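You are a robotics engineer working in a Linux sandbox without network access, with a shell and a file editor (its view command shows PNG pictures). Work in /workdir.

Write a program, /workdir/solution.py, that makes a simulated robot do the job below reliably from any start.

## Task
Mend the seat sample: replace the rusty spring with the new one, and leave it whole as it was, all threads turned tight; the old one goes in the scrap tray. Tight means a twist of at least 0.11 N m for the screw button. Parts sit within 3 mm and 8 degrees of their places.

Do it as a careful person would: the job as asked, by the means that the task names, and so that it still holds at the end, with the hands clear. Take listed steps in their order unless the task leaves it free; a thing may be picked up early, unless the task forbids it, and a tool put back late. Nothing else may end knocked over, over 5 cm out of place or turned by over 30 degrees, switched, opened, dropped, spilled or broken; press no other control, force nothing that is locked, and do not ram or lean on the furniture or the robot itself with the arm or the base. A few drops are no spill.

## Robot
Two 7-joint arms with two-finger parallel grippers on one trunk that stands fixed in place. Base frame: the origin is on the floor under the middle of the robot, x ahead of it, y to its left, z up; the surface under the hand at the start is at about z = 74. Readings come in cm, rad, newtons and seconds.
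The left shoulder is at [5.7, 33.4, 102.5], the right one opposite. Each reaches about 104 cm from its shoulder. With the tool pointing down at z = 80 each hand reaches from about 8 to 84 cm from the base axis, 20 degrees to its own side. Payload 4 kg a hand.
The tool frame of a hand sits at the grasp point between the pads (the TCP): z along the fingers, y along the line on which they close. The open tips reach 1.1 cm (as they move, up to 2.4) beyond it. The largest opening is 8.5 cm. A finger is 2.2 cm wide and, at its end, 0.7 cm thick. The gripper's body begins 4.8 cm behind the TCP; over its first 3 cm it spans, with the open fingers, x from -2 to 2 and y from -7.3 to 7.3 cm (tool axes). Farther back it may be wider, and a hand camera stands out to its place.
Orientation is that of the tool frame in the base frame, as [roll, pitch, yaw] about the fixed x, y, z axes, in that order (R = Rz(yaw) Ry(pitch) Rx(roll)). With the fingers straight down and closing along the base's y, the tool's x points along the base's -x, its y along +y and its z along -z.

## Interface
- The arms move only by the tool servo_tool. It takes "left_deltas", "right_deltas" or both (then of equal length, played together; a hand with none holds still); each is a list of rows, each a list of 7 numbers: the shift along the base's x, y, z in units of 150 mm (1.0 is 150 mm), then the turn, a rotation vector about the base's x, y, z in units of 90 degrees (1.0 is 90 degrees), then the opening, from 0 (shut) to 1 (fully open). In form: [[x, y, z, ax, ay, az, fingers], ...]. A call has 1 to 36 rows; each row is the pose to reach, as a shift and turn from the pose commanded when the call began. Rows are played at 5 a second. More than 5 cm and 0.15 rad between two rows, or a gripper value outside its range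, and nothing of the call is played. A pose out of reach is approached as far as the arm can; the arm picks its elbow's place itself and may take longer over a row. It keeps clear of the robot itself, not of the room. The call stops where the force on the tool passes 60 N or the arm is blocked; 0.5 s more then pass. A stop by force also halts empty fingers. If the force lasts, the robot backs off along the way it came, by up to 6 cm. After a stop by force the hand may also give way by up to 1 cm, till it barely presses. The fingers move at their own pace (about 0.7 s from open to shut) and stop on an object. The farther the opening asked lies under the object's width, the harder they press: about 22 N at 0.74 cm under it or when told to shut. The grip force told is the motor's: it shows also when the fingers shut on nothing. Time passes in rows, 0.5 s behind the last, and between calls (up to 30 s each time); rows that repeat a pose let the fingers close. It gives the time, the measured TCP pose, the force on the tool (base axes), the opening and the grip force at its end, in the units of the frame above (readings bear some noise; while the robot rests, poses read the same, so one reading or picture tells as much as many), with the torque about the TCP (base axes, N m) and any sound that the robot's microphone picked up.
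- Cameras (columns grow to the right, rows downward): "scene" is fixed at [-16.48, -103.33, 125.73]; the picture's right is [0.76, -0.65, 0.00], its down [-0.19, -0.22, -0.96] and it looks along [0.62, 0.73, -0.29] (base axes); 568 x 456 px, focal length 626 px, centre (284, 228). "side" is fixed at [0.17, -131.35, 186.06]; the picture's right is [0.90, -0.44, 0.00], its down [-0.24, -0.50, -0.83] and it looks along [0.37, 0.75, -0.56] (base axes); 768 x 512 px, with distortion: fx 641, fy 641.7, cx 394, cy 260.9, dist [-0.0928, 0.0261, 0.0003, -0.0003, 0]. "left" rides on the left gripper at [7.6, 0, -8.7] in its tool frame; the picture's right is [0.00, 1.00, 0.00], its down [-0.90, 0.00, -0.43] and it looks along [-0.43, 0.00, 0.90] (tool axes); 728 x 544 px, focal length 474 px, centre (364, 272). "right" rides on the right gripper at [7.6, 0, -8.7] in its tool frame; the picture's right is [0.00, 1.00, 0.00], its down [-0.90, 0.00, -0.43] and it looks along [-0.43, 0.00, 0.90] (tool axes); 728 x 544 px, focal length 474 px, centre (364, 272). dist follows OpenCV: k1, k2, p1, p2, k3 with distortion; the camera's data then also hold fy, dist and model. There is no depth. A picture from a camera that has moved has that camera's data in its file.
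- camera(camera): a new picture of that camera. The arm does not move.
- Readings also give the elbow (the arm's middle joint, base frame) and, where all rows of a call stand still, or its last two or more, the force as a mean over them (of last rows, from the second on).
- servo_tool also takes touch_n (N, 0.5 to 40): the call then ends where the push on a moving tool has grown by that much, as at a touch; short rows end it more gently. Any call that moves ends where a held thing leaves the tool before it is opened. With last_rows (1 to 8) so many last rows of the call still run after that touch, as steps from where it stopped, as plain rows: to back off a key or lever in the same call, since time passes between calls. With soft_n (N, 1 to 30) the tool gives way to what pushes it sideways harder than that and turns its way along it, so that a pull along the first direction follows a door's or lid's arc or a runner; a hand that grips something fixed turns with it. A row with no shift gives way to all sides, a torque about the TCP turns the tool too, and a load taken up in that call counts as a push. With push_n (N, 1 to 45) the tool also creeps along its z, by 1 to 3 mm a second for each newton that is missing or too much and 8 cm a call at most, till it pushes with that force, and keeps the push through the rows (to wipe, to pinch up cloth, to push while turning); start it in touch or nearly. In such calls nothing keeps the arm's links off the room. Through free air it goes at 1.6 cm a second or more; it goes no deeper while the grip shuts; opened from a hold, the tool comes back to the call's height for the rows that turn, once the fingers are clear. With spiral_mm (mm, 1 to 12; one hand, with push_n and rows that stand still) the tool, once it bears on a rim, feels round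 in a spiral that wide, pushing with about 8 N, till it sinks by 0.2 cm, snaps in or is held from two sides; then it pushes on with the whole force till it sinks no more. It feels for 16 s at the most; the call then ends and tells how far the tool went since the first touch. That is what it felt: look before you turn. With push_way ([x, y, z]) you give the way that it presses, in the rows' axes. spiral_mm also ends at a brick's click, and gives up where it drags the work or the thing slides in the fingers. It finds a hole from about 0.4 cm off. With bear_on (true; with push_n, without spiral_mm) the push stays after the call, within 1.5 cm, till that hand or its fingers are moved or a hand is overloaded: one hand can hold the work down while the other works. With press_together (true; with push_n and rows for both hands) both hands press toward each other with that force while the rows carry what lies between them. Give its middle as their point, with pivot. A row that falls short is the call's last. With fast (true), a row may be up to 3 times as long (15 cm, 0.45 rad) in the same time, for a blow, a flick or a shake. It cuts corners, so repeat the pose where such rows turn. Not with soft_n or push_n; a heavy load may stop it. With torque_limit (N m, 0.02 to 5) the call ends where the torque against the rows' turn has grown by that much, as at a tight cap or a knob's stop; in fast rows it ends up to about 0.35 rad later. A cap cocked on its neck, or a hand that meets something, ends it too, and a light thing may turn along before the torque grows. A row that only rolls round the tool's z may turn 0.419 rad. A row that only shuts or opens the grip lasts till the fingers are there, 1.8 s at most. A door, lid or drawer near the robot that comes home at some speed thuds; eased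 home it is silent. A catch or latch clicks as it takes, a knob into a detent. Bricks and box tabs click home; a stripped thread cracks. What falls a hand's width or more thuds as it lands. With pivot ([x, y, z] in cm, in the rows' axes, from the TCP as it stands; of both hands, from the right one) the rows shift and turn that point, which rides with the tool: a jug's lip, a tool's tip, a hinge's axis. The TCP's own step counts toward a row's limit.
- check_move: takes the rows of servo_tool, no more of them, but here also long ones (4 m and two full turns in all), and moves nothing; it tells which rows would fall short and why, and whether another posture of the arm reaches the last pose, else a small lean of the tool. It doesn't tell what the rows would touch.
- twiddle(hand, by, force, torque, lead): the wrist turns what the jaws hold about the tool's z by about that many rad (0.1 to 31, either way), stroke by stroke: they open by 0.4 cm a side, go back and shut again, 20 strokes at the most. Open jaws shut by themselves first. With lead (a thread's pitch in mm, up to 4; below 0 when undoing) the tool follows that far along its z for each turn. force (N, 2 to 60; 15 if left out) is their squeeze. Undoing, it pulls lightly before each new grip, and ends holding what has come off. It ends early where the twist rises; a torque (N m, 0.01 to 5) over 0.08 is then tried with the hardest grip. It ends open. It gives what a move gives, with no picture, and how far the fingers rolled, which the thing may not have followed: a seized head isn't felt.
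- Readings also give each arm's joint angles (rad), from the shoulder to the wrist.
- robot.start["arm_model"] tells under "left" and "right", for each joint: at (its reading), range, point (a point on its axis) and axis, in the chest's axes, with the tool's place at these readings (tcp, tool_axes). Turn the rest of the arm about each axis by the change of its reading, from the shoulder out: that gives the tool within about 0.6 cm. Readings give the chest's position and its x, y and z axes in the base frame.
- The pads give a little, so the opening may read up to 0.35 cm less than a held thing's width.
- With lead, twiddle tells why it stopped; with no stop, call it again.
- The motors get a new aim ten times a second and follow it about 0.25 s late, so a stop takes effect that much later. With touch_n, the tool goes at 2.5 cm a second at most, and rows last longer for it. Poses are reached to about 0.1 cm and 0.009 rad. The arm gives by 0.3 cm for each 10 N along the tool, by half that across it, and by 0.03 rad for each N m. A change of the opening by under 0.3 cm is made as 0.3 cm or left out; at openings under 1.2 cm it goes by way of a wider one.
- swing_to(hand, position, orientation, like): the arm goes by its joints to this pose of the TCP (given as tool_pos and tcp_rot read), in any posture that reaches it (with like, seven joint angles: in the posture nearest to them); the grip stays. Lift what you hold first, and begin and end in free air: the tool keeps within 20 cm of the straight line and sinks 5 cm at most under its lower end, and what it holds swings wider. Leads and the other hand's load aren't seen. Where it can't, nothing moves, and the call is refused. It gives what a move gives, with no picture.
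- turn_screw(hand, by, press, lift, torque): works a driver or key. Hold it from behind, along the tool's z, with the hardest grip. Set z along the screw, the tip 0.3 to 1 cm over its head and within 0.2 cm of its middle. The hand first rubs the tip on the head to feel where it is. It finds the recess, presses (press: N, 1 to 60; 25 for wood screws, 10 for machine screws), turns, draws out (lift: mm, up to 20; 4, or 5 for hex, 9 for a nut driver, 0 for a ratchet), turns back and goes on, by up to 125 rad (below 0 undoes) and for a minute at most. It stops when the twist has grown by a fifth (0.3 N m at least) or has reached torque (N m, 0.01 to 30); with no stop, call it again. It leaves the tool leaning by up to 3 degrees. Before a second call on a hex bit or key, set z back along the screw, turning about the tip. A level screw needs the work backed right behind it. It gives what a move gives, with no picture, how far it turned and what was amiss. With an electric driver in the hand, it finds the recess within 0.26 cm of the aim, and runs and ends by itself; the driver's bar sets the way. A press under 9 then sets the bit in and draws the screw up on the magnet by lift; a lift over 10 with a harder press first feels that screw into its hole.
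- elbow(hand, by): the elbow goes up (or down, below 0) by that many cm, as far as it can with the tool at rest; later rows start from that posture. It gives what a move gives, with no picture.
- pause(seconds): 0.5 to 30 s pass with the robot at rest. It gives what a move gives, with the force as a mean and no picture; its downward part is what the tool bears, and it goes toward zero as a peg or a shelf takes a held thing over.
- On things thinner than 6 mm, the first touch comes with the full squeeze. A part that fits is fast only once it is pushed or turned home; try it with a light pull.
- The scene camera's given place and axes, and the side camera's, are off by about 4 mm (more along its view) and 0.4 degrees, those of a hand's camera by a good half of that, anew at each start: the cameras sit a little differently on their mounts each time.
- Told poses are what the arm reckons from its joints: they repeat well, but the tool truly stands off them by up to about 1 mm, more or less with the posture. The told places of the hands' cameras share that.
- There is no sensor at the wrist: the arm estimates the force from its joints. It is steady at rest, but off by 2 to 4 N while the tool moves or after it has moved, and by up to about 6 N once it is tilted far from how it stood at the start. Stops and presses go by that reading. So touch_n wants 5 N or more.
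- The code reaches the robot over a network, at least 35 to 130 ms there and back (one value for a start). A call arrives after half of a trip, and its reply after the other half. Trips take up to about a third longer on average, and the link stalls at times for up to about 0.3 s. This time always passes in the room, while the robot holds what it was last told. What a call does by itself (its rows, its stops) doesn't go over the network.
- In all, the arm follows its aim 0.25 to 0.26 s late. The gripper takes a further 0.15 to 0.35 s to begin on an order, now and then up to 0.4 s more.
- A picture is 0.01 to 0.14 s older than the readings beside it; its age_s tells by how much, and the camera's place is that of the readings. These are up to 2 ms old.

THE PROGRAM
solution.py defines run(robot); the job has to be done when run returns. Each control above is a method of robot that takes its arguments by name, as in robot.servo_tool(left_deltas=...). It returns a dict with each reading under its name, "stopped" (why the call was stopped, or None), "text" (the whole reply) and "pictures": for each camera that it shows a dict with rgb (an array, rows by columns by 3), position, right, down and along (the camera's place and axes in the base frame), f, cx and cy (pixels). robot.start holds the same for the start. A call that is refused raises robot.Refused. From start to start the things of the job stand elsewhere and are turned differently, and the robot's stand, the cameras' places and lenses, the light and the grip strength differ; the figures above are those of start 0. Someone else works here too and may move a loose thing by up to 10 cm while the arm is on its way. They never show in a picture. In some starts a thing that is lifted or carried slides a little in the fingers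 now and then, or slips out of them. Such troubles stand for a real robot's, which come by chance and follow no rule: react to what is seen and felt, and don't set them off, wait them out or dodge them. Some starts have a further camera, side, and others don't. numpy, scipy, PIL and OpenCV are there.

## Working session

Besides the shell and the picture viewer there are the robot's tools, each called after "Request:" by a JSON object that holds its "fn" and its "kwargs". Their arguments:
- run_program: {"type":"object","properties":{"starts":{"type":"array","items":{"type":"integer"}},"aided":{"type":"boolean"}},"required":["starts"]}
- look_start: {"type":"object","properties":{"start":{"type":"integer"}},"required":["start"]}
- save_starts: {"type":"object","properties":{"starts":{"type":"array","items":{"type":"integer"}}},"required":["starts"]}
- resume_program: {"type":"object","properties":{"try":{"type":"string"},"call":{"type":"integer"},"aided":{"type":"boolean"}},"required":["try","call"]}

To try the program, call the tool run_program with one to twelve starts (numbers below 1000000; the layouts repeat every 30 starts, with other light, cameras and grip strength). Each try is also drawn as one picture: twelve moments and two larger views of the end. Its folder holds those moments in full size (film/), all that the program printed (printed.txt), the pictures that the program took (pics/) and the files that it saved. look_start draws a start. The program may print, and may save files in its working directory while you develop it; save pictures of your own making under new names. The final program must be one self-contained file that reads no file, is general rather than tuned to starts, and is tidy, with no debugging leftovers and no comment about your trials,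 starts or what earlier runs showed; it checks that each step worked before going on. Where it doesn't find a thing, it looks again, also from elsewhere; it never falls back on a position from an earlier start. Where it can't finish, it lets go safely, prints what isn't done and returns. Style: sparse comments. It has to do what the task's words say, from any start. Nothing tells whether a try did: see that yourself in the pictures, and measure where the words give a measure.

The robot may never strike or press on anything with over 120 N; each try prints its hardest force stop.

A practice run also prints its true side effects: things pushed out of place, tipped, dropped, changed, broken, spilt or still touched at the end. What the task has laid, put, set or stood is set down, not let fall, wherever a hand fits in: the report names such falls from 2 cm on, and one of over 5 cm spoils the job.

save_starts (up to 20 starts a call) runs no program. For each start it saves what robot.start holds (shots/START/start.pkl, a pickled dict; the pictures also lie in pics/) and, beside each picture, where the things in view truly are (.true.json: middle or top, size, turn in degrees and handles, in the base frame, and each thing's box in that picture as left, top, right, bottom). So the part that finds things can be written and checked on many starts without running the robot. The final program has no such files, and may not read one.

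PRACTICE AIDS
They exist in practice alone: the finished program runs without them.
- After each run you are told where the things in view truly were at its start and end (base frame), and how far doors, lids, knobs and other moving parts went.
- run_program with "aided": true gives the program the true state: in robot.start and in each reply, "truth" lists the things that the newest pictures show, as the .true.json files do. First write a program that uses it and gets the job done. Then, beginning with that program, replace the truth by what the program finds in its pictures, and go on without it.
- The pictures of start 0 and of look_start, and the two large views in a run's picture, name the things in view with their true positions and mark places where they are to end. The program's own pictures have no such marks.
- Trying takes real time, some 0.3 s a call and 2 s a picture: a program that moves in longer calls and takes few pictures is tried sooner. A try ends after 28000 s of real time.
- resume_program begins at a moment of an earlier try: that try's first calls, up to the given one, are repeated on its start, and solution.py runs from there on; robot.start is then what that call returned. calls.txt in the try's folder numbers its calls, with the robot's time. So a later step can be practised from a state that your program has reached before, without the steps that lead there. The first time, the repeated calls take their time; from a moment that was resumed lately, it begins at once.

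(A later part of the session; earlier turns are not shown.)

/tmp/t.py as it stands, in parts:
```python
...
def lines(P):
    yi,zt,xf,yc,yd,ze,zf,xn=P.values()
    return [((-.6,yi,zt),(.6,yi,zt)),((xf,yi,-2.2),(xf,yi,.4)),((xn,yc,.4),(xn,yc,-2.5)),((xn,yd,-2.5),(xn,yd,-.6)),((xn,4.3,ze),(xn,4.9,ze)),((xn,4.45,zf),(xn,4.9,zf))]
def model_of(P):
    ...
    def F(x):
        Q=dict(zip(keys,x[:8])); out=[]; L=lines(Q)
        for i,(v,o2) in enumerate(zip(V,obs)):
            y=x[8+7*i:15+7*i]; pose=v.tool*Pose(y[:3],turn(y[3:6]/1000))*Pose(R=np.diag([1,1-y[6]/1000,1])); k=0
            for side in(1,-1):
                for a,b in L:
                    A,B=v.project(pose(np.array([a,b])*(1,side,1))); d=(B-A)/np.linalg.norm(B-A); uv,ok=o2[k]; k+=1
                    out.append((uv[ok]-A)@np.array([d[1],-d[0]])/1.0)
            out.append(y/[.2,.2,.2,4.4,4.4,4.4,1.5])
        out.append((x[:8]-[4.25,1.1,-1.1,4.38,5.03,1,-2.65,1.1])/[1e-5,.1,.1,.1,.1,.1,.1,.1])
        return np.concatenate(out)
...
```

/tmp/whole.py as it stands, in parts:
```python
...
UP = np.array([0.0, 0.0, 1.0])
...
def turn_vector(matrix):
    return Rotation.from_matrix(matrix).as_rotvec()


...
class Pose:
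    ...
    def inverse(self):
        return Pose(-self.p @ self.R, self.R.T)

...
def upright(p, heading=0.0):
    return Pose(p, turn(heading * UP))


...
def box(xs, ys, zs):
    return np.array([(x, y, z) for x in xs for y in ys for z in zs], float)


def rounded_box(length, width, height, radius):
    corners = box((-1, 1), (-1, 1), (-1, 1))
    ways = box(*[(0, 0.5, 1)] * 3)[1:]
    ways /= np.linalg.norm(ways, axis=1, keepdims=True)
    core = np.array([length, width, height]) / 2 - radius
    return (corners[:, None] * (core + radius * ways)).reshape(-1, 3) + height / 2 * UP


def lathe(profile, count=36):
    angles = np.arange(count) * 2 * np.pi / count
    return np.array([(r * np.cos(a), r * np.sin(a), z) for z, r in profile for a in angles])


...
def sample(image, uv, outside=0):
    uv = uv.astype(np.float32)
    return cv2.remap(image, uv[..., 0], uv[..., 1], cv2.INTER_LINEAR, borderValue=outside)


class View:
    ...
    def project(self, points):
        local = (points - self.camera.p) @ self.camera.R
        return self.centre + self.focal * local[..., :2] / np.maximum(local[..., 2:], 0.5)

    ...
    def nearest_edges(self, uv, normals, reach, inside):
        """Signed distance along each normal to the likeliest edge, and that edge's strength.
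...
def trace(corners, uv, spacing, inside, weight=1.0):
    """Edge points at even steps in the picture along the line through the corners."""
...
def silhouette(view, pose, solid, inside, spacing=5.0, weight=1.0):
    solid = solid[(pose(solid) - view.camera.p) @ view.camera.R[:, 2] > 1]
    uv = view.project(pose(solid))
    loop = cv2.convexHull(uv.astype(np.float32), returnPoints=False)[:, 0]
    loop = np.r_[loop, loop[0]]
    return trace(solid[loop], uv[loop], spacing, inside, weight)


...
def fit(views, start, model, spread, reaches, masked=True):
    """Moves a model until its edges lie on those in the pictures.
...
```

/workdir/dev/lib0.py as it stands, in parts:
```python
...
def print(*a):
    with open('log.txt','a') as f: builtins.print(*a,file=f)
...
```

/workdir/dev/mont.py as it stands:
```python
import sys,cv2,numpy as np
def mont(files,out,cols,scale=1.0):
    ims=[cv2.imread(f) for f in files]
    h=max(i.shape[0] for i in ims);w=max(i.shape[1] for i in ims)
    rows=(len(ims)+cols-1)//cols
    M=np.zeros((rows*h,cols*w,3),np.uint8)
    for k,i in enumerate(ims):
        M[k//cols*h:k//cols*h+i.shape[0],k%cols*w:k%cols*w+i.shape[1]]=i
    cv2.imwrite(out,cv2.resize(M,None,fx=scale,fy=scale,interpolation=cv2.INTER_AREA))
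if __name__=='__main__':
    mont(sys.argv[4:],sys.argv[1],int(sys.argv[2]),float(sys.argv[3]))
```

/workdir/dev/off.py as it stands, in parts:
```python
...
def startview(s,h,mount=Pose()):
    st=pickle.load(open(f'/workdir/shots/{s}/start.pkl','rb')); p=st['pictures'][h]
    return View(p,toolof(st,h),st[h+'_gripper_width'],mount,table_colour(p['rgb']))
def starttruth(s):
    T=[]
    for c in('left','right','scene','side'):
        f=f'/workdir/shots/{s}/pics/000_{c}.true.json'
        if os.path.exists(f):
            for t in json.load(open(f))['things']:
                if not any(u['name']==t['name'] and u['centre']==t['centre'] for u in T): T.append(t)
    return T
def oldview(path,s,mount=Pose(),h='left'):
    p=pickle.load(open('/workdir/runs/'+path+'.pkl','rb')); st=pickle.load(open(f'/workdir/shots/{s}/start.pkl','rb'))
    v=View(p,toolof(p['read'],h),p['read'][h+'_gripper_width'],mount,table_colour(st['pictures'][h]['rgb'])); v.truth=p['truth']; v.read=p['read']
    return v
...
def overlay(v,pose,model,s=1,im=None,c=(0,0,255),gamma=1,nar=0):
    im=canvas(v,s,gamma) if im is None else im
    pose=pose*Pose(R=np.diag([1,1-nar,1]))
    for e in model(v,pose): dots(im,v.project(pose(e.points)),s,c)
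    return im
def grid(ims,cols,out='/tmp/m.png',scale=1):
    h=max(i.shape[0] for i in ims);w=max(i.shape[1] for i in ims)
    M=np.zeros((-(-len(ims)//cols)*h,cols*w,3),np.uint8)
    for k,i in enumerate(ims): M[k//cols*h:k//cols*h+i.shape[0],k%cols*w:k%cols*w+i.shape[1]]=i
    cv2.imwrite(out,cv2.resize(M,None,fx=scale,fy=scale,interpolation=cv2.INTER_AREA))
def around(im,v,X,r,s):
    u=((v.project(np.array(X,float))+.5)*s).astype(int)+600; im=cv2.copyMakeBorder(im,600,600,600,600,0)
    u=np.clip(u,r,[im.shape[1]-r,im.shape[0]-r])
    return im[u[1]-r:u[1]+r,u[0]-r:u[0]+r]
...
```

View /tmp/m.png

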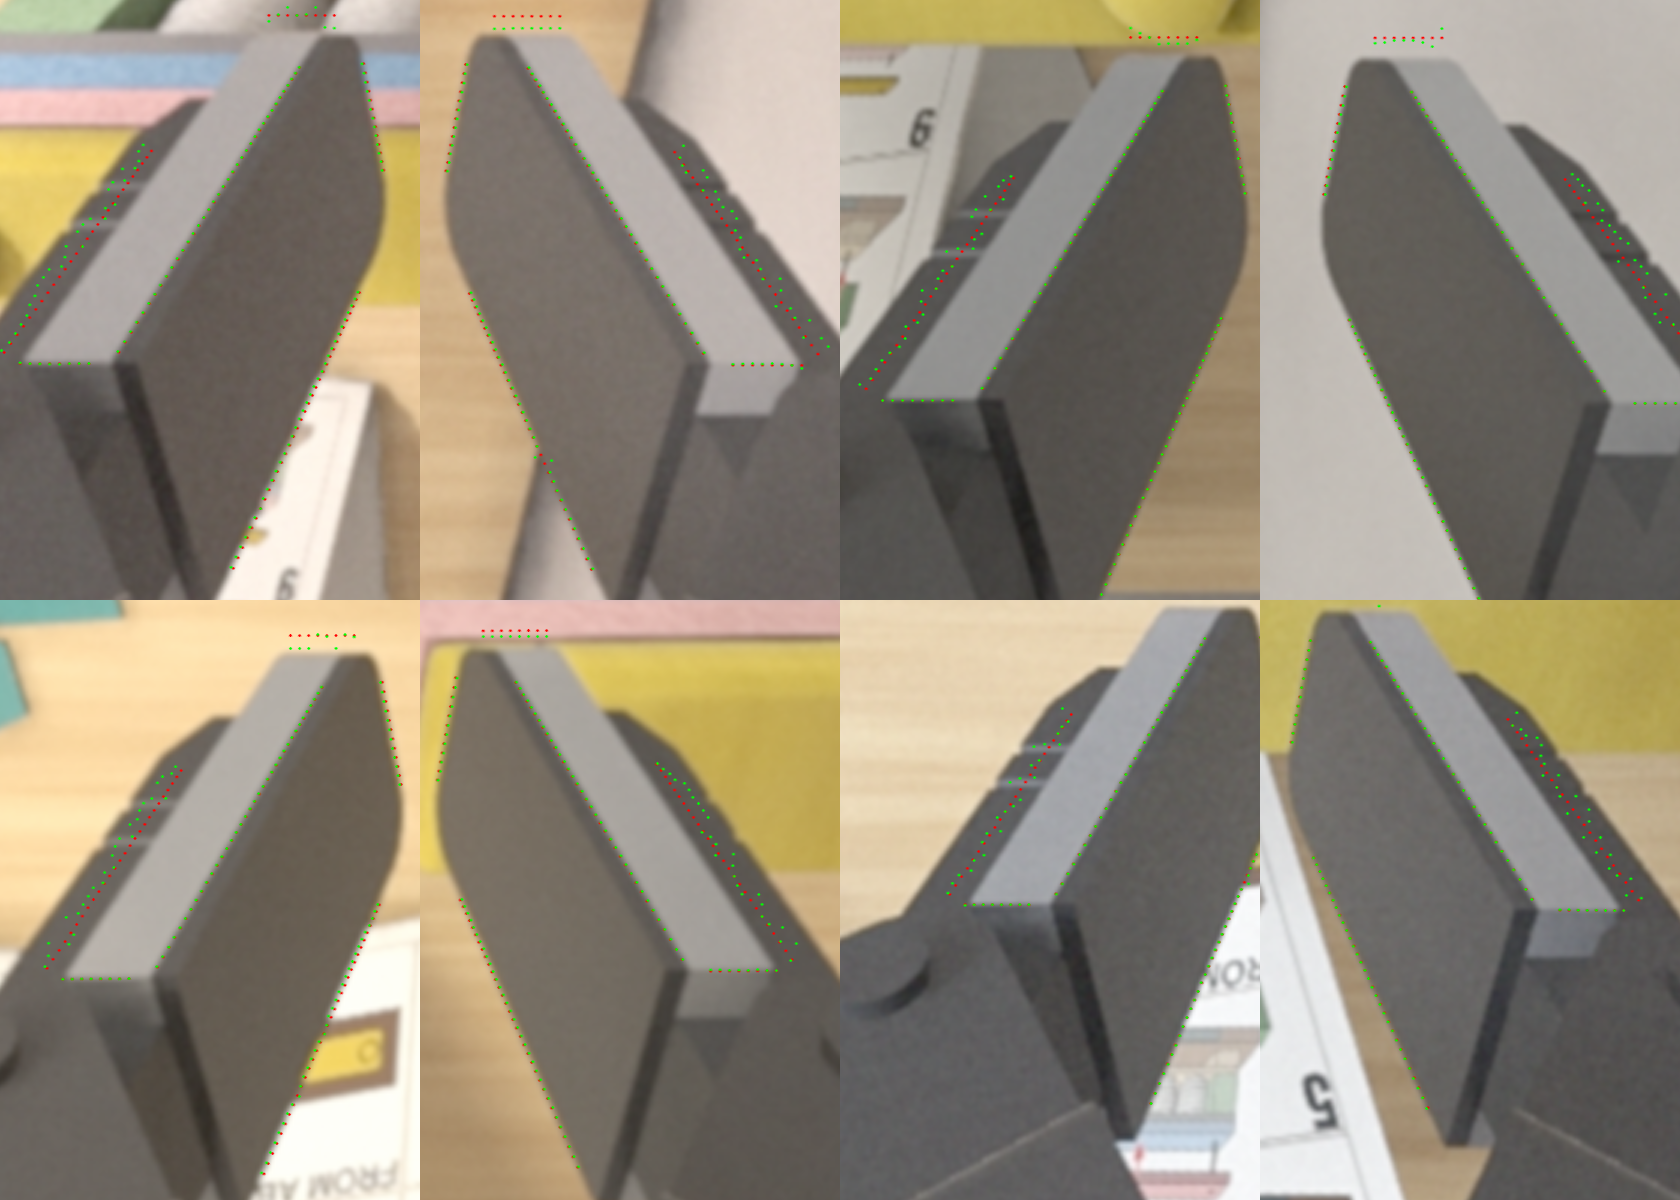

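```bash
cd /workdir && sed -i 's|^P=dict(yi=4.25,zt=1.1.*|P=dict(yi=4.25,zt=1.2,xf=-1.1,yc=4.35,yd=4.85,ze=.85,zf=-2.55,xn=1.13)|; s|(xn,4.3,ze),(xn,4.9,ze)|(xn,4.28,ze),(xn,4.8,ze)|; s|(xn,4.45,zf),(xn,4.9,zf)|(xn,4.4,zf),(xn,4.8,zf)|; s|\[4.25,1.1,-1.1,4.38,5.03,1,-2.65,1.1\]|[4.25,1.15,-1.1,4.35,4.85,.85,-2.6,1.1]|' /tmp/t.py && python3 /tmp/t.py | sed 's/np.float64//g'
```

```text
18.93349528312683
[ 0.057  0.035 -0.069  0.258 -1.085  0.181  1.737  0.96   0.485  0.296 -0.009 -0.401 -1.3   -0.081  0.654  0.187 -0.048 -0.327 -1.208 -0.053]
[0.164 0.145 0.26  1.989 1.178 1.951 0.731 0.02  0.389 0.2   0.049 0.265 1.515 0.229 0.228 0.191 0.077 0.209 0.879 0.222] 0.9080882352941176
dict_values([(4.25), (1.203), (-1.084), (4.375), (4.888), (0.819), (-2.552), (1.125)]) [0.163 0.146 0.258 2.427 1.973 2.177 0.721]
[ 0.018  0.036 -0.019 -0.04  -0.038  0.596  0.014  0.977 -0.01   0.038  0.018 -0.017 -0.228  0.034  0.017 -0.061 -0.006  0.028  0.025 -0.03 ]
[0.164 0.146 0.259 2.348 1.907 2.118 0.796 0.016 0.345 0.087 0.148 0.113 1.363 0.135 0.058 0.139 0.161 0.086 1.257 0.09 ] 0.936
dict_values([(4.25), (1.203), (-1.084), (4.377), (4.89), (0.821), (-2.549), (1.121)]) [0.164 0.146 0.259 2.434 2.013 2.163 0.716]
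[ 0.02   0.036 -0.02  -0.026 -0.004  0.613  0.123  0.978 -0.018  0.048  0.021 -0.026 -0.224  0.034  0.012 -0.048 -0.008  0.02   0.04  -0.032]
[0.164 0.146 0.26  2.352 1.906 2.125 0.812 0.016 0.346 0.087 0.148 0.114 1.269 0.131 0.056 0.136 0.161 0.084 1.266 0.095] 0.94
dict_values([(4.25), (1.203), (-1.084), (4.377), (4.89), (0.82), (-2.549), (1.122)]) [0.163 0.146 0.259 2.436 2.011 2.167 0.717]
[ 0.018  0.036 -0.019 -0.022  0.08   0.563  0.059  0.978 -0.016  0.043  0.015 -0.016 -0.202  0.024  0.014 -0.058 -0.015  0.024  0.045 -0.035]
[0.164 0.146 0.26  2.35  1.903 2.124 0.803 0.016 0.343 0.085 0.148 0.112 1.274 0.137 0.056 0.138 0.162 0.084 1.274 0.093] 0.94
dict_values([(4.25), (1.203), (-1.084), (4.377), (4.89), (0.82), (-2.549), (1.122)]) [0.163 0.146 0.259 2.436 2.005 2.159 0.717]
```

```bash
cd /workdir && cat > src/c_parts.py <<'EOF'

# Straight edges of the fully open finger on the tool's +y side.
FINGER_EDGES = [
    ((-0.6, 4.25, 1.203), (0.6, 4.25, 1.203), "dark"),
    ((-1.084, 4.25, -2.2), (-1.084, 4.25, 0.4), "dark"),
    ((1.122, 4.377, 0.4), (1.122, 4.377, -2.5), "dark"),
    ((1.122, 4.89, -2.5), (1.122, 4.89, -0.6), "dark"),
    ((1.122, 4.28, 0.82), (1.122, 4.8, 0.82), None),
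    ((1.122, 4.4, -2.549), (1.122, 4.8, -2.549), "dark"),
]


def finger_model(view, pose):
    lines = [(np.array([a, b][::side]) * (1, side, 1), inside)
             for side in (1, -1) for a, b, inside in FINGER_EDGES]
    return [trace(ends, view.project(pose(ends)), 3.0, inside) for ends, inside in lines]


def find_mount(view):
    """How the camera must be moved on the hand for the open fingers to appear where they are."""
    edges = [e for e in finger_model(view, view.tool) if e.inside]
    points = np.concatenate([e.points for e in edges])
    ahead = np.concatenate([e.ahead for e in edges])
    normals = (view.project(view.tool(ahead)) - view.project(view.tool(points)))[:, ::-1] * (1, -1)
    normals *= 2 / np.linalg.norm(normals, axis=1, keepdims=True)
    brightness = cv2.GaussianBlur(np.log(view.rgb.sum(2) + 10), (0, 0), 1.5)
    shifts = box(*[np.arange(-0.8, 0.81, 0.08)] * 3)
    uv = view.project(view.tool(points[::2] + shifts[:, None]))
    contrast = sample(brightness, uv + normals[::2]) - sample(brightness, uv - normals[::2])
    start = view.tool * Pose(shifts[np.argmax(np.clip(contrast, -0.3, 0.3).sum(1))])
    fingers = fit([view], start, finger_model, (0.3, 0.3, 0.3, 0.005, 0.005, 0.005, 0.001), (5, 3, 2), False)
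    return fingers.pose.inverse() * view.tool if fingers.match > 0.75 else None


PAD_LENGTH, PAD_WIDTH = 29.6, 5.5
ROD_AT, HOLE_RADIUS = 12.8, 0.37


@dataclass(eq=False)
class Part:
    name: str
    colour: str
    solid: np.ndarray
    pose: Pose = None

    @property
    def height(self):
        return self.solid[:, 2].max()

    def model(self, view, pose):
        return [silhouette(view, pose, self.solid, self.colour)]


def make_pad(name, colour, height, radius=0.03):
    return Part(name, colour, rounded_box(PAD_LENGTH, PAD_WIDTH, height, radius))

EOF
cat >> dev/off.py <<'EOF'
_M={}
def mount_of(s,h='left'):
    if (s,h) not in _M: _M[s,h]=find_mount(startview(s,h))
    return _M[s,h]
EOF
cat > /tmp/t.py <<'EOF'
exec(open('/workdir/dev/off.py').read())
for rad in(.3,.45,.6):
  cover=make_pad('cover','yellow',1.8,rad)
  for cal in(0,1):
    E=[]
    for s in range(30):
        c=[t for t in starttruth(s) if t['name']=='cover pad'][0]['centre']
        vs=[startview(s,h,mount_of(s,h) if cal else Pose()) for h in('left','right')]
        T=upright([c[0],c[1],90.8],np.pi/2)
        f=fit(vs,T,cover.model,(1,1,1,1e-4,1e-4,.05,1e-5),(12,6,3,2))
        g=fit(vs[:1],T,cover.model,(1,1,1e-3,1e-4,1e-4,.05,1e-5),(12,6,3,2))
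        E.append(np.r_[f.pose.p-T.p,(f.pose.heading-np.pi/2)*1000,f.match,f.seen,g.pose.p[:2]-T.p[:2],(g.pose.heading-np.pi/2)*1000])
    E=np.array(E); print(rad,cal,E.mean(0),E.std(0))
EOF
python3 /tmp/t.py
```

```text
0.3 0 [ 0.486  0.097 -0.591 -2.252  0.762  0.447 -0.051 -0.018 -4.281] [ 0.629  0.178  0.662  9.664  0.101  0.099  0.273  0.168 11.033]
0.3 1 [ 0.629  0.157 -0.755  1.566  0.8    0.45  -0.111 -0.037 -4.451] [ 0.489  0.151  0.591  7.668  0.089  0.103  0.167  0.073 11.291]
0.45 0 [ 0.241  0.069 -0.348 -1.645  0.787  0.442 -0.101  0.002 -4.386] [ 0.493  0.153  0.499 10.783  0.1    0.101  0.298  0.169  8.975]
0.45 1 [ 0.315  0.083 -0.446  2.796  0.862  0.445 -0.149 -0.016 -4.877] [0.254 0.105 0.29  7.187 0.074 0.102 0.159 0.071 7.081]
0.6 0 [-0.19   0.028  0.11  -0.669  0.784  0.434 -0.097  0.031 -0.054] [ 0.241  0.144  0.294 11.676  0.115  0.1    0.268  0.171  3.898]
0.6 1 [-0.132  0.016  0.01   1.47   0.9    0.436 -0.141  0.013  0.127] [0.166 0.081 0.19  5.515 0.053 0.103 0.112 0.07  1.465]
```

```bash
cd /workdir && cat > /tmp/t.py <<'EOF'
exec(open('/workdir/dev/off.py').read())
M=mount_of(0); print(M.p,turn_vector(M.R)*1000)
pads={'cover pad':make_pad('cover','yellow',1.8,.56),'soft foam pad':make_pad('s','pink',1.6),'firm foam pad':make_pad('f','blue',1.8),'felt pad':make_pad('f','grey',1.2)}
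ims=[]
for n,k in(('v0','cover pad'),('v1','cover pad'),('over1','soft foam pad'),('over2','firm foam pad'),('over3','felt pad'),('park0','cover pad'),('park1','soft foam pad'),('park2','firm foam pad'),('park3','felt pad')):
    v=oldview('009_start0/'+n,0,M); P=pads[k]
    t=[t for t in v.truth if t['name']==k][0]
    T=upright([*t['centre'][:2],t['foot_top_z'][0]],np.radians(t['yaw']+180))
    f=fit([v],T,P.model,(1,1,1,1e-4,1e-4,.05,1e-5),(12,6,3,2))
    g=fit([v],T,P.model,(1,1,1e-3,1e-4,1e-4,.05,.05),(12,6,3,2))
    h=fit([v],T,P.model,(1,1,1,1e-4,.05,.05,1e-5),(12,6,3,2))
    print(n,t['centre'],t['yaw'],'| zfree',f.pose.p-T.p,round(np.degrees(f.pose.heading-T.heading),2),round(f.match,2),round(f.seen,2),'| wfree',g.pose.p[:2]-T.p[:2],round(g.narrowing,3),'| pitch',h.pose.p-T.p,np.degrees(turn_vector(T.R.T@h.pose.R)))
    ims.append(overlay(v,f.pose,P.model))
grid(ims[:6],3,scale=.7)
EOF
python3 /tmp/t.py
```

```text
[-0.063  0.016  0.072] [-0.044  0.713 -0.536]
v0 [60.5, 8.5, 91.7] -90.0 | zfree [0.037 0.159 0.058] 0.07 0.94 0.93 | wfree [0.036 0.16 ] -0.003 | pitch [0.037 0.17  0.007] [-0.    -0.658  0.088]
v1 [60.5, 8.5, 91.7] -90.0 | zfree [ 0.03   0.129 -0.124] 0.16 0.98 0.54 | wfree [0.035 0.123] 0.014 | pitch [ 0.036  0.13  -0.141] [ 0.    -0.02   0.216]
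over1 [60.5, 8.6, 90.0] -90.0 | zfree [ 0.067  0.064 -0.091] 0.11 0.98 0.83 | wfree [0.067 0.061] 0.005 | pitch [ 0.067  0.068 -0.105] [-0.    -0.165  0.114]
over2 [60.5, 8.6, 88.3] -90.0 | zfree [ 0.13   0.088 -0.079] 0.17 0.99 0.89 | wfree [0.13  0.086] 0.004 | pitch [ 0.134  0.11  -0.173] [-0.    -0.778  0.206]
over3 [60.5, 8.6, 86.8] -90.0 | zfree [ 0.12   0.092 -0.218] 0.29 0.82 1.0 | wfree [0.071 0.087] -0.003 | pitch [ 0.085  0.098 -0.053] [-0.    -0.661  0.224]
park0 [45.0, 8.5, 74.9] -90.0 | zfree [ 0.125  0.147 -0.11 ] 0.28 0.99 0.86 | wfree [0.125 0.144] 0.006 | pitch [ 0.128  0.163 -0.168] [ 0.    -0.828  0.346]
park1 [44.9, 8.5, 76.6] -90.0 | zfree [ 0.14   0.098 -0.12 ] 0.19 0.96 0.83 | wfree [0.14  0.096] 0.007 | pitch [ 0.139  0.098 -0.122] [ 0.   -0.02  0.19]
park2 [45.0, 8.6, 78.3] -90.0 | zfree [ 0.08   0.07  -0.169] 0.24 1.0 0.83 | wfree [0.082 0.066] 0.009 | pitch [ 0.081  0.084 -0.214] [-0.    -0.516  0.243]
park3 [45.0, 8.5, 79.8] -90.0 | zfree [ 0.117  0.174 -0.296] 0.28 0.97 0.84 | wfree [0.115 0.167] 0.016 | pitch [ 0.116  0.175 -0.3  ] [-0.    -0.106  0.279]
```

View /tmp/m.png

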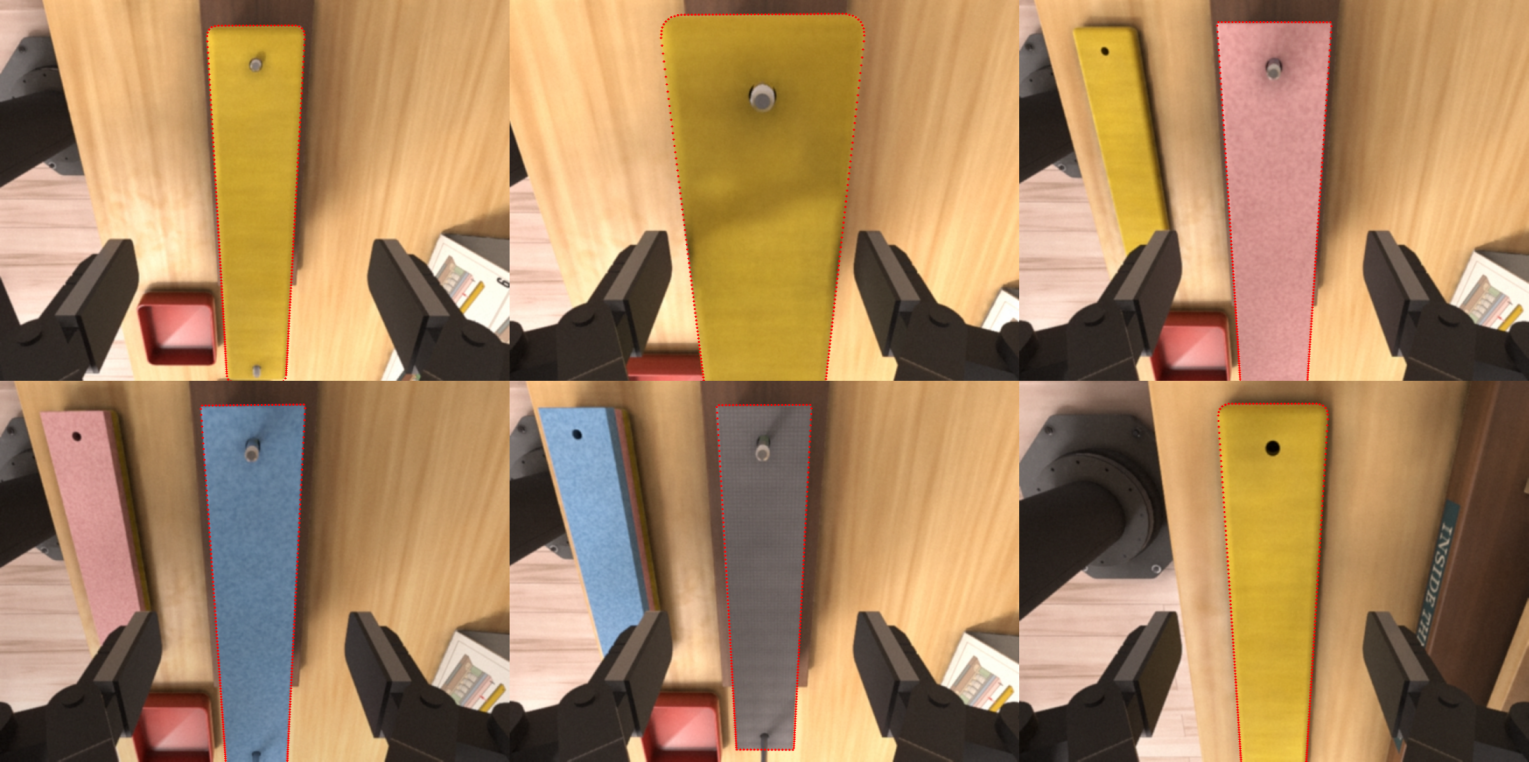

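```bash
cd /workdir && R=runs/011_start0; Q=runs/010_start0; python3 dev/mont.py /tmp/m.png 4 0.55 $R/s0.png $R/s2.png $R/s3.png $R/peg0.png $R/n0.png $R/n1.png $R/n2.png $R/n4.png $Q/btn0.png $Q/btn1.png $Q/btn2.png $Q/btn3.png runs/005_start0/a0.png runs/005_start0/a1.png runs/005_start0/a2.png runs/007_start0/heldbtn.png
```

```text
(no output)
```

View /tmp/m.png

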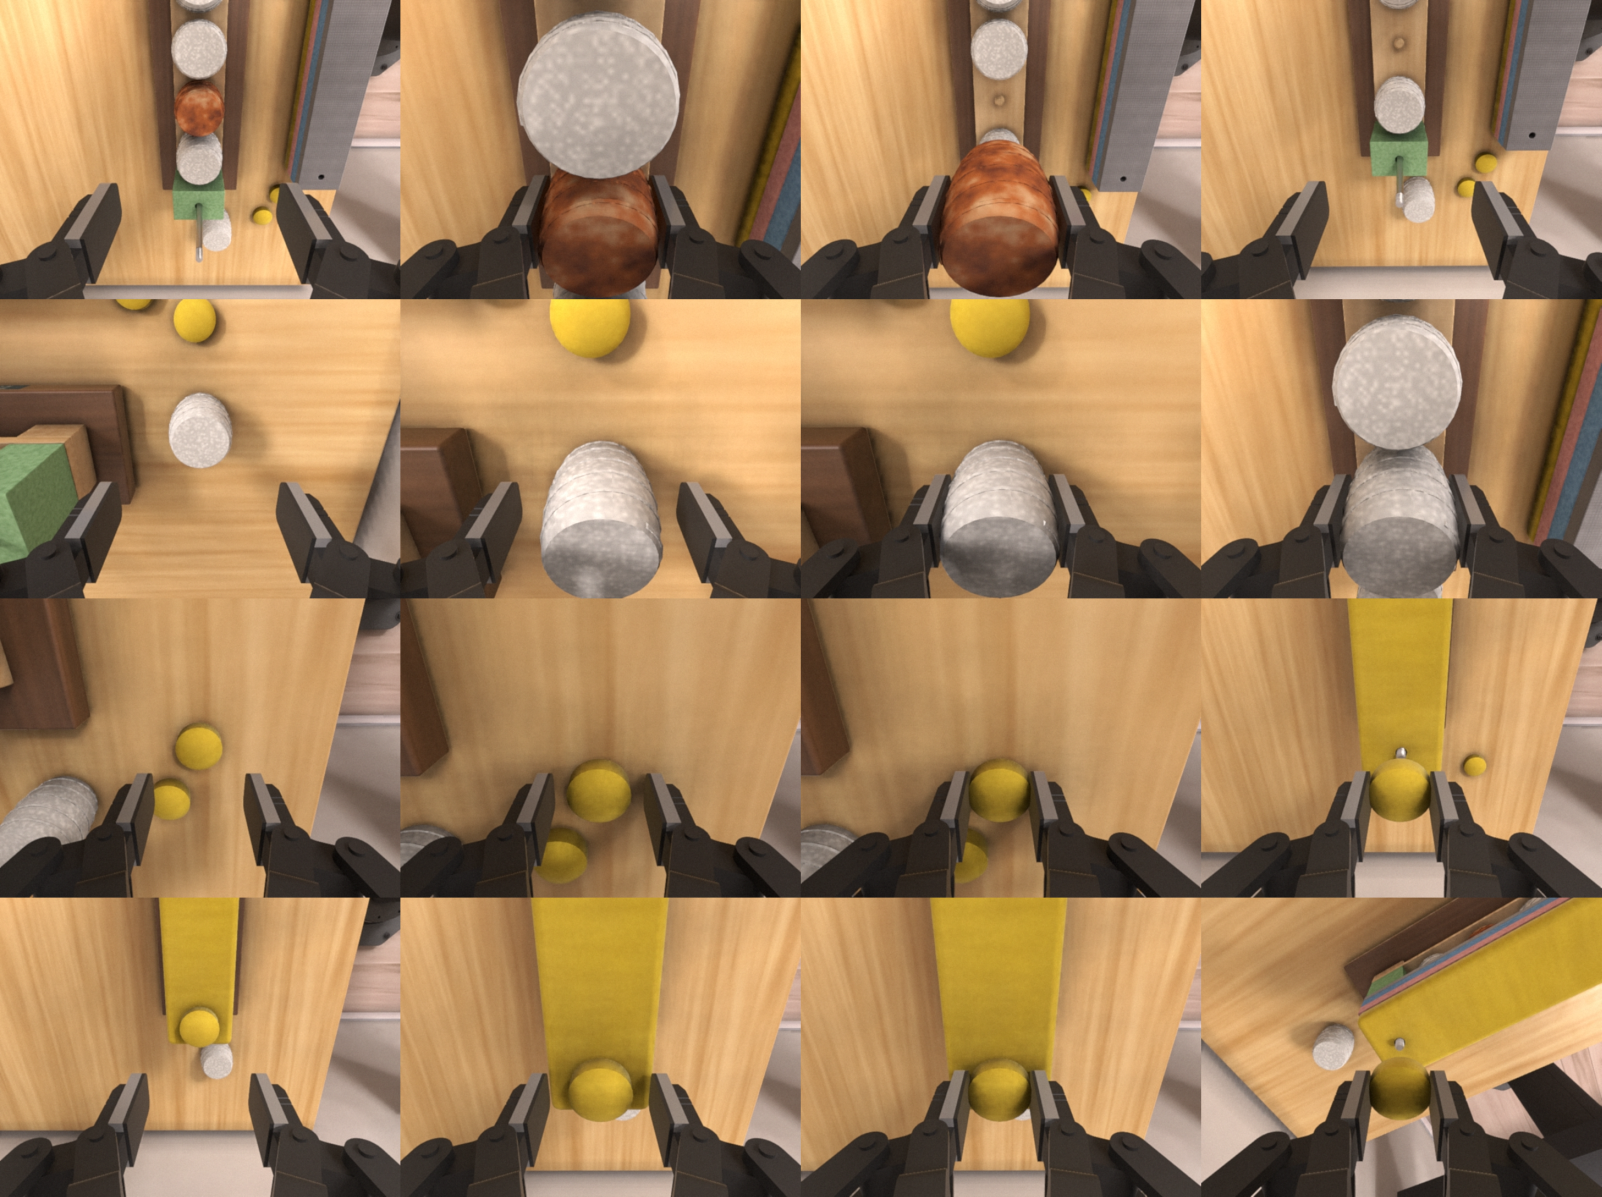

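```bash
cd /workdir && cat > /tmp/t.py <<'EOF'
exec(open('/workdir/dev/off.py').read())
from scipy.optimize import minimize
M=mount_of(0)
def rms(v,pose,model):
    out=[]
    for e in model(v,pose):
        uv=v.project(pose(e.points)); n=(v.project(pose(e.ahead))-uv)[:,::-1]*(1,-1); n/=np.linalg.norm(n,axis=1,keepdims=True)
        k=sample(v.open,uv[None])[0]>.99
        o,st=v.nearest_edges(uv[k],n[k],5,e.inside); out.append(np.log1p((o[st>.2]/.8)**2))
    return np.concatenate(out).mean()
def spring(x): return lathe([(z,x[0]+(x[1]-x[0])*np.sin(np.pi*(z/x[2]))**x[3]) for z in np.linspace(1e-6,x[2]-1e-6,11)])
def button(x): return lathe([(0,x[0]),(x[1],x[0])]+[(x[1]+(x[2]-x[1])*(1-t**x[3]),x[0]*t) for t in(.92,.8,.6,.4,.2)])
def cases(L,name):
    out=[]
    for n,near in L:
        v=oldview(n,0,M); ts=[t for t in v.truth if t['name']==name]
        t=min(ts,key=lambda t:np.linalg.norm(np.array(t['centre'])-(v.tool.p if near is None else near)))
        out.append((n,v,upright([*t['centre'][:2],t['foot_top_z'][0]]),t))
    return out
S=[c+('white',) for c in cases([('011_start0/n0',[58,32,77]),('011_start0/n1',None),('011_start0/n2',None),('011_start0/peg0',[60.5,16.6,83])],'spring')]+[c+('rust',) for c in cases([('011_start0/s3',None),('011_start0/s0',None)],'rusty spring')]
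B=[c+('yellow',) for c in cases([('010_start0/btn0',None),('010_start0/btn1',None),('010_start0/btn2',None),('011_start0/n0',[50,32,75]),('007_start0/heldbtn',None)],'screw button')]
ims=[]
for C,shape,x0 in((S,spring,[2.1,2.5,5.95,1.]),(B,button,[1.55,1.,1.75,2.])):
    def cost(x,show=False):
        tot=0
        for n,v,T,t,col in C:
            P=Part('x',col,shape(x)); f=fit([v],T,P.model,(.5,.5,.01,1e-4,1e-4,1e-4,1e-5),(8,3))
            r=rms(v,f.pose,P.model); tot+=r
            if show:
                g=fit([v],T,P.model,(.5,.5,.5,.1,.1,1e-4,1e-5),(8,4,3))
                print(n,t['centre'],t['tilt'],f.pose.p-T.p,round(f.match,2),round(r,2),'| free',g.pose.p-T.p,np.degrees(turn_vector(g.pose.R))); ims.append(around(overlay(v,f.pose,P.model),v,f.pose([0,0,P.height/2]),170,1))
        return tot
    r=minimize(cost,x0,method='Nelder-Mead',options=dict(maxfev=120,xatol=.01,fatol=.005)); print(r.x); cost(r.x,True)
grid(ims,4)
EOF
python3 /tmp/t.py
```

```text
[2.112 2.49  5.854 1.028]
011_start0/n0 [58.0, 32.7, 77.0] 0 [-0.081  0.056 -0.001] 0.82 0.64 | free [-0.004  0.086 -0.158] [ 0.581 -0.063 -0.   ]
011_start0/n1 [58.0, 32.7, 77.0] 0 [ 0.014  0.036 -0.001] 0.48 1.27 | free [ 0.08   0.044 -0.167] [-0.003 -0.312  0.   ]
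011_start0/n2 [58.0, 32.7, 77.0] 0 [-0.038 -0.008  0.   ] 0.44 0.92 | free [ 0.005 -0.016 -0.028] [-0.951 -2.017  0.   ]
011_start0/peg0 [60.5, 16.6, 83.2] 0 [ 0.115  0.003 -0.   ] 0.84 0.54 | free [0.142 0.025 0.207] [ 1.308 -0.358 -0.   ]
011_start0/s3 [60.5, 11.2, 98.7] 0 [ 0.063  0.047 -0.   ] 0.4 0.68 | free [ 0.085  0.14  -0.168] [ 1.313 -0.395  0.   ]
011_start0/s0 [60.5, 11.2, 83.2] 0 [ 0.113 -0.033 -0.001] 0.89 0.62 | free [ 0.117  0.013 -0.006] [ 0.923 -0.148 -0.   ]
[1.551 1.006 1.716 2.067]
010_start0/btn0 [47.9, 28.0, 74.9] 0 [ 0.135  0.033 -0.   ] 0.86 0.55 | free [ 0.143  0.031 -0.017] [-1.576 -0.631  0.   ]
010_start0/btn1 [47.9, 28.0, 74.9] 0 [0.138 0.051 0.   ] 0.83 0.3 | free [0.139 0.047 0.007] [ 0.127 -0.107  0.   ]
010_start0/btn2 [47.9, 28.0, 74.9] 0 [0.127 0.052 0.   ] 0.79 0.28 | free [ 0.125  0.065 -0.014] [ 0.58   0.541 -0.   ]
011_start0/n0 [50.1, 32.3, 74.9] 0 [0.064 0.078 0.   ] 1.0 0.15 | free [0.055 0.073 0.141] [-0.458  0.182 -0.   ]
007_start0/heldbtn [60.5, 21.3, 98.3] 1 [0.085 0.094 0.   ] 0.68 0.17 | free [ 0.059  0.105 -0.036] [ 0.577  1.147 -0.   ]
```

View /tmp/m.png

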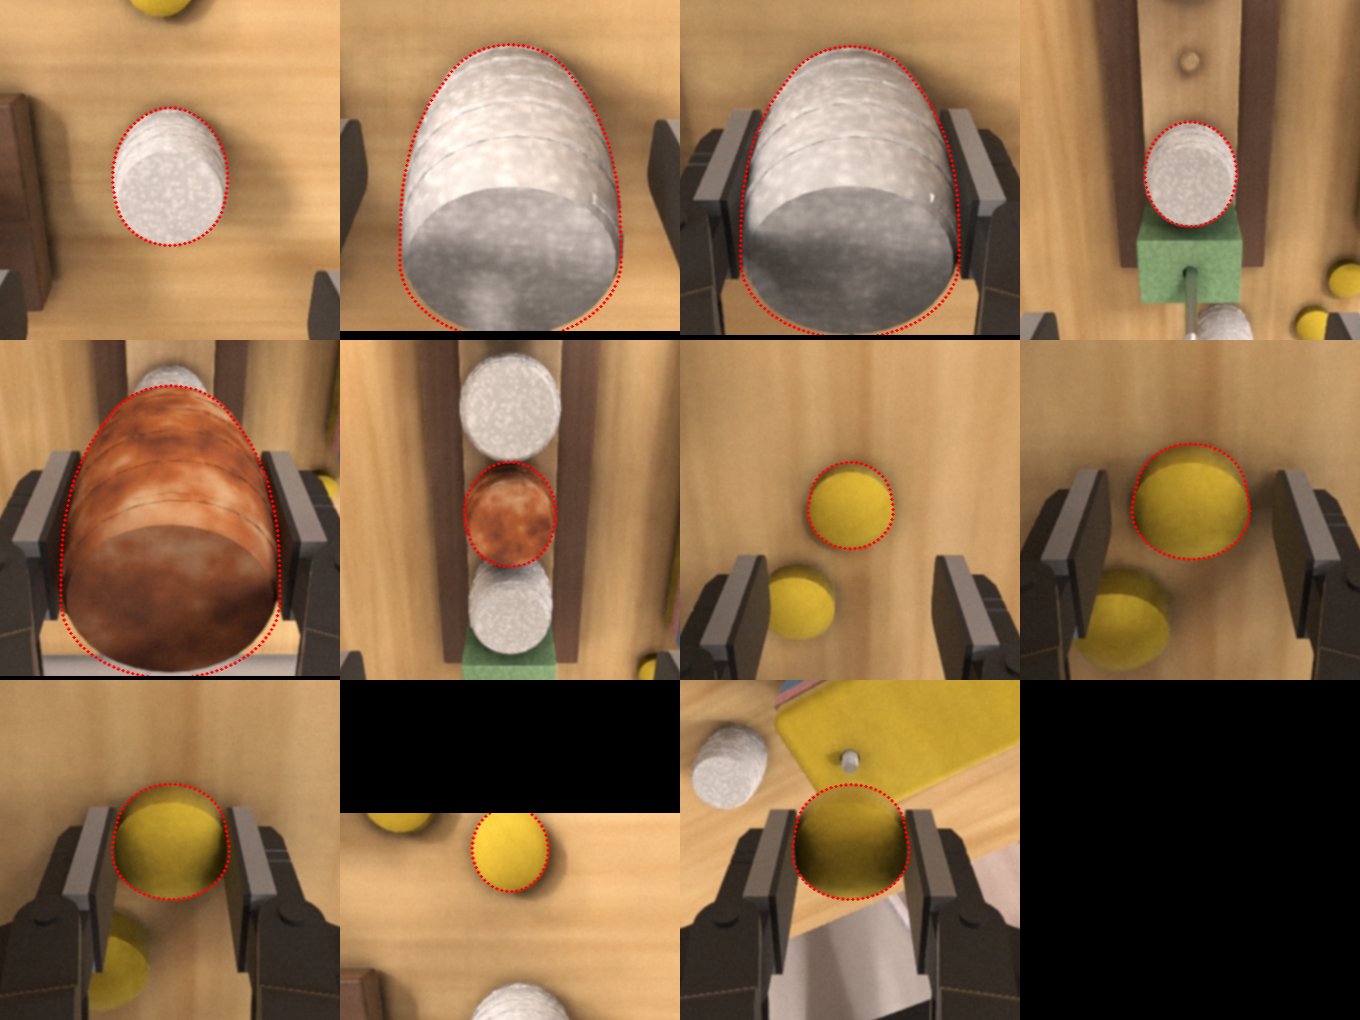

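```bash
cd /workdir && cat > /tmp/t.py <<'EOF'
exec(open('/workdir/dev/off.py').read())
from scipy.optimize import minimize
M=mount_of(0)
def rms(v,pose,model,reach=3):
    out=[]
    for e in model(v,pose):
        uv=v.project(pose(e.points)); n=(v.project(pose(e.ahead))-uv)[:,::-1]*(1,-1); n/=np.linalg.norm(n,axis=1,keepdims=True)
        k=sample(v.open,uv[None])[0]>.99
        o,st=v.nearest_edges(uv[k],n[k],reach,e.inside); out.append(np.log1p((o/.8)**2))
    return np.concatenate(out).mean()
def tip(x): return lathe([(92.2,x[0]),(x[1],x[2]),(93.4,x[3])])-93.4*UP
ims=[]
C=[(n,oldview(n,0,M)) for n in('009_start0/v0','009_start0/v1','009_start0/over1','009_start0/over2','009_start0/over3','009_start0/bare0','007_start0/rod0','007_start0/rod1','007_start0/rod2','011_start0/s0','007_start0/heldbtn')]
for n,v in C:
    for y in(21.3,-4.3):
        uv=v.project(np.array([60.5,y,93.]))
        if not(0<uv[0]<728 and 0<uv[1]<544): continue
        model=lambda view,pose:[silhouette(view,pose,tip([.3,93.1,.26,.19]),None,2.)]
        f=fit([v],Pose([60.57,y+.08,93.4]),model,(.2,.2,.01,1e-4,1e-4,1e-4,1e-5),(4,3,2))
        print(n,y,f.pose.p,round(f.match,2))
        ims.append(around(overlay(v,f.pose,model,5),v,f.pose([0,0,-.5]),130,5))
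grid(ims,6)
EOF
python3 /tmp/t.py
```

```text
009_start0/v0 21.3 [60.518 21.417 93.4  ] 1.0
009_start0/v0 -4.3 [60.521 -4.34  93.4  ] 0.68
009_start0/v1 21.3 [60.526 21.365 93.4  ] 0.7
009_start0/over1 21.3 [60.53 21.44 93.4 ] 0.94
009_start0/over2 21.3 [60.573 21.45  93.4  ] 0.84
009_start0/over3 21.3 [60.566 21.419 93.4  ] 0.77
009_start0/bare0 21.3 [60.51  21.426 93.4  ] 0.97
007_start0/rod0 21.3 [60.576 21.379 93.4  ] 0.74
007_start0/rod1 21.3 [60.559 21.415 93.4  ] 0.55
007_start0/rod2 21.3 [60.58  21.434 93.4  ] 0.79
011_start0/s0 21.3 [60.575 21.262 93.4  ] 0.89
007_start0/heldbtn 21.3 [60.54  21.408 93.4  ] 0.73
```

View /tmp/m.png

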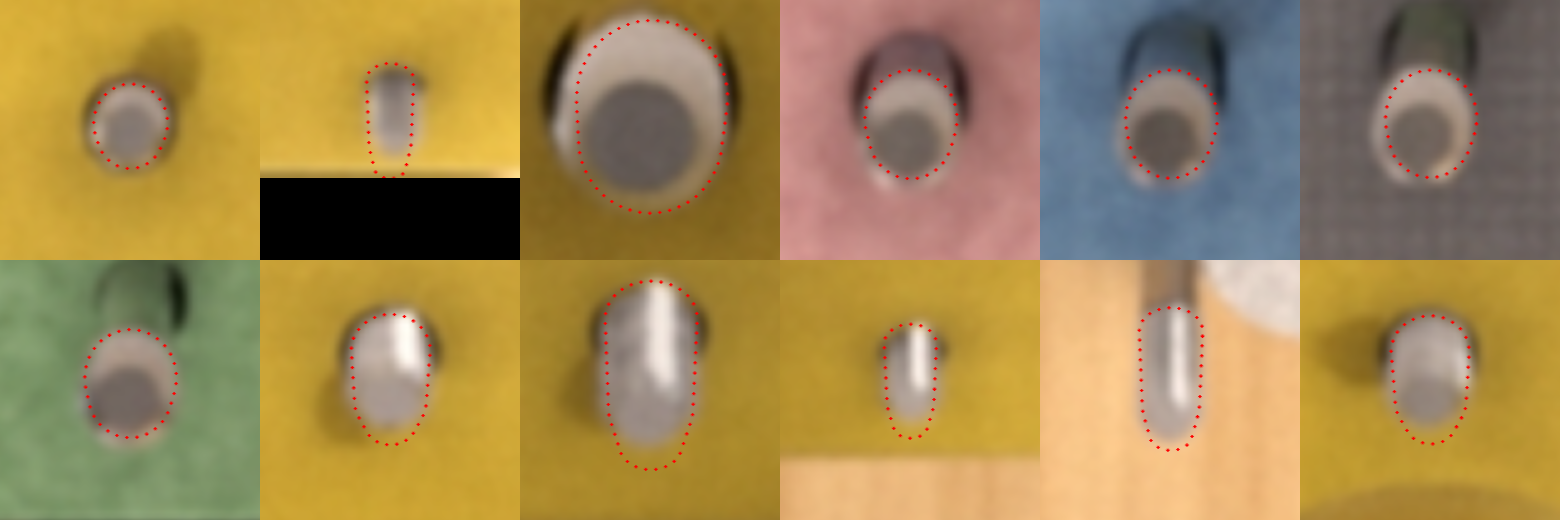

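```bash
cd /workdir && python3 - <<'EOF'
s=open('/tmp/t.py').read()
s=s[:s.index('for n,v in C:')]+'''
def tip(x): return lathe([(x[4],x[0]),(x[1],x[2]),(x[5],x[3])],24)+(92.6-93.4)*UP
def cost(x,show=False):
    tot=0
    for n,v in C:
      for y in(21.3,-4.3):
        uv=v.project(np.array([60.5,y,93.]))
        if not(0<uv[0]<728 and 0<uv[1]<544): continue
        S=tip(x); model=lambda view,pose:[silhouette(view,pose,S,None,2.)]
        f=fit([v],Pose([60.55,y+.08,93.4]),model,(.2,.2,.01,1e-4,1e-4,1e-4,1e-5),(3,2))
        tot+=rms(v,f.pose,model)
        if show:
            print(n,y,f.pose.p,round(f.match,2))
            ims.append(around(overlay(v,f.pose,model,5),v,f.pose([0,0,-.5]),130,5))
    return tot
x0=np.array([.32,.25,.31,.2,-.4,.65])
r=minimize(cost,x0,method='Nelder-Mead',options=dict(maxfev=200,initial_simplex=np.vstack([x0,x0+np.diag([.03,.15,.03,.04,.1,.1])]))); print(r.x,r.fun); cost(r.x,True)
def spring(x): return lathe([(z,x[0]+(x[1]-x[0])*np.sin(np.pi*(z/x[2]))**x[3]) for z in np.linspace(1e-6,x[2]-1e-6,11)])
def cases(L,name):
    out=[]
    for n,near in L:
        v=oldview(n,0,M); ts=[t for t in v.truth if t['name']==name]
        t=min(ts,key=lambda t:np.linalg.norm(np.array(t['centre'])-(v.tool.p if near is None else near)))
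        out.append((n,v,upright([*t['centre'][:2],t['foot_top_z'][0]]),t))
    return out
S=[c+('grey',) for c in cases([('011_start0/n0',[58,32,77]),('011_start0/n1',None),('011_start0/n2',None),('011_start0/peg0',[60.5,16.6,83])],'spring')]+[c+('rust',) for c in cases([('011_start0/s3',None),('011_start0/s0',None)],'rusty spring')]
def cost(x,show=False):
        tot=0
        for n,v,T,t,col in S:
            P=Part('x',col,spring(x)); f=fit([v],T,P.model,(.5,.5,.01,1e-4,1e-4,1e-4,1e-5),(8,3))
            r=rms(v,f.pose,P.model,6); tot+=r
            if show:
                g=fit([v],T,P.model,(.5,.5,.5,.1,.1,1e-4,1e-5),(8,4,3))
                print(n,t['centre'],t['tilt'],f.pose.p-T.p,round(f.match,2),round(r,2),'| free',g.pose.p-T.p,np.degrees(turn_vector(g.pose.R))); ims.append(cv2.resize(around(overlay(v,f.pose,P.model),v,f.pose([0,0,P.height/2]),170,1),(260,260)))
        return tot
x0=np.array([2.0,2.47,5.9,1])
r=minimize(cost,x0,method='Nelder-Mead',options=dict(maxfev=150,initial_simplex=np.vstack([x0,x0+np.diag([.08,.05,.08,.2])]))); print(r.x,r.fun); cost(r.x,True)
grid(ims,6)
'''
open('/tmp/t2.py','w').write(s)
EOF
python3 /tmp/t2.py
```

```text
[ 0.309  0.335  0.329  0.202 -0.346  0.602] 4.436636966983626
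009_start0/v0 21.3 [60.536 21.413 93.4  ] 0.93
009_start0/v0 -4.3 [60.576 -4.319 93.4  ] 1.0
009_start0/v1 21.3 [60.498 21.39  93.4  ] 0.75
009_start0/over1 21.3 [60.512 21.404 93.4  ] 0.82
009_start0/over2 21.3 [60.544 21.433 93.4  ] 0.97
009_start0/over3 21.3 [60.516 21.421 93.4  ] 1.0
009_start0/bare0 21.3 [60.509 21.407 93.4  ] 0.91
007_start0/rod0 21.3 [60.576 21.354 93.4  ] 1.0
007_start0/rod1 21.3 [60.571 21.427 93.4  ] 0.91
007_start0/rod2 21.3 [60.552 21.421 93.4  ] 0.8
011_start0/s0 21.3 [60.583 21.358 93.4  ] 0.88
007_start0/heldbtn 21.3 [60.562 21.407 93.4  ] 1.0
[2.067 2.465 5.78  0.643] 4.4635966375284575
011_start0/n0 [58.0, 32.7, 77.0] 0 [-0.011  0.051  0.001] 0.94 0.34 | free [-0.028  0.066 -0.023] [ 0.253  0.46  -0.   ]
011_start0/n1 [58.0, 32.7, 77.0] 0 [-0.024  0.051 -0.001] 0.76 0.9 | free [-0.039  0.051 -0.055] [ 0.128  1.806 -0.   ]
011_start0/n2 [58.0, 32.7, 77.0] 0 [-0.054 -0.008  0.001] 0.89 0.77 | free [-0.058 -0.01  -0.013] [-0.033  0.564  0.   ]
011_start0/peg0 [60.5, 16.6, 83.2] 0 [0.09  0.056 0.   ] 0.89 0.5 | free [0.059 0.027 0.243] [0.704 0.703 0.   ]
011_start0/s3 [60.5, 11.2, 98.7] 0 [ 0.073 -0.001 -0.006] 0.62 1.28 | free [ 0.056  0.023 -0.07 ] [-1.022  0.19   0.   ]
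011_start0/s0 [60.5, 11.2, 83.2] 0 [0.113 0.003 0.   ] 0.88 0.68 | free [ 0.13  -0.003  0.05 ] [ 0.126 -0.331  0.   ]
```

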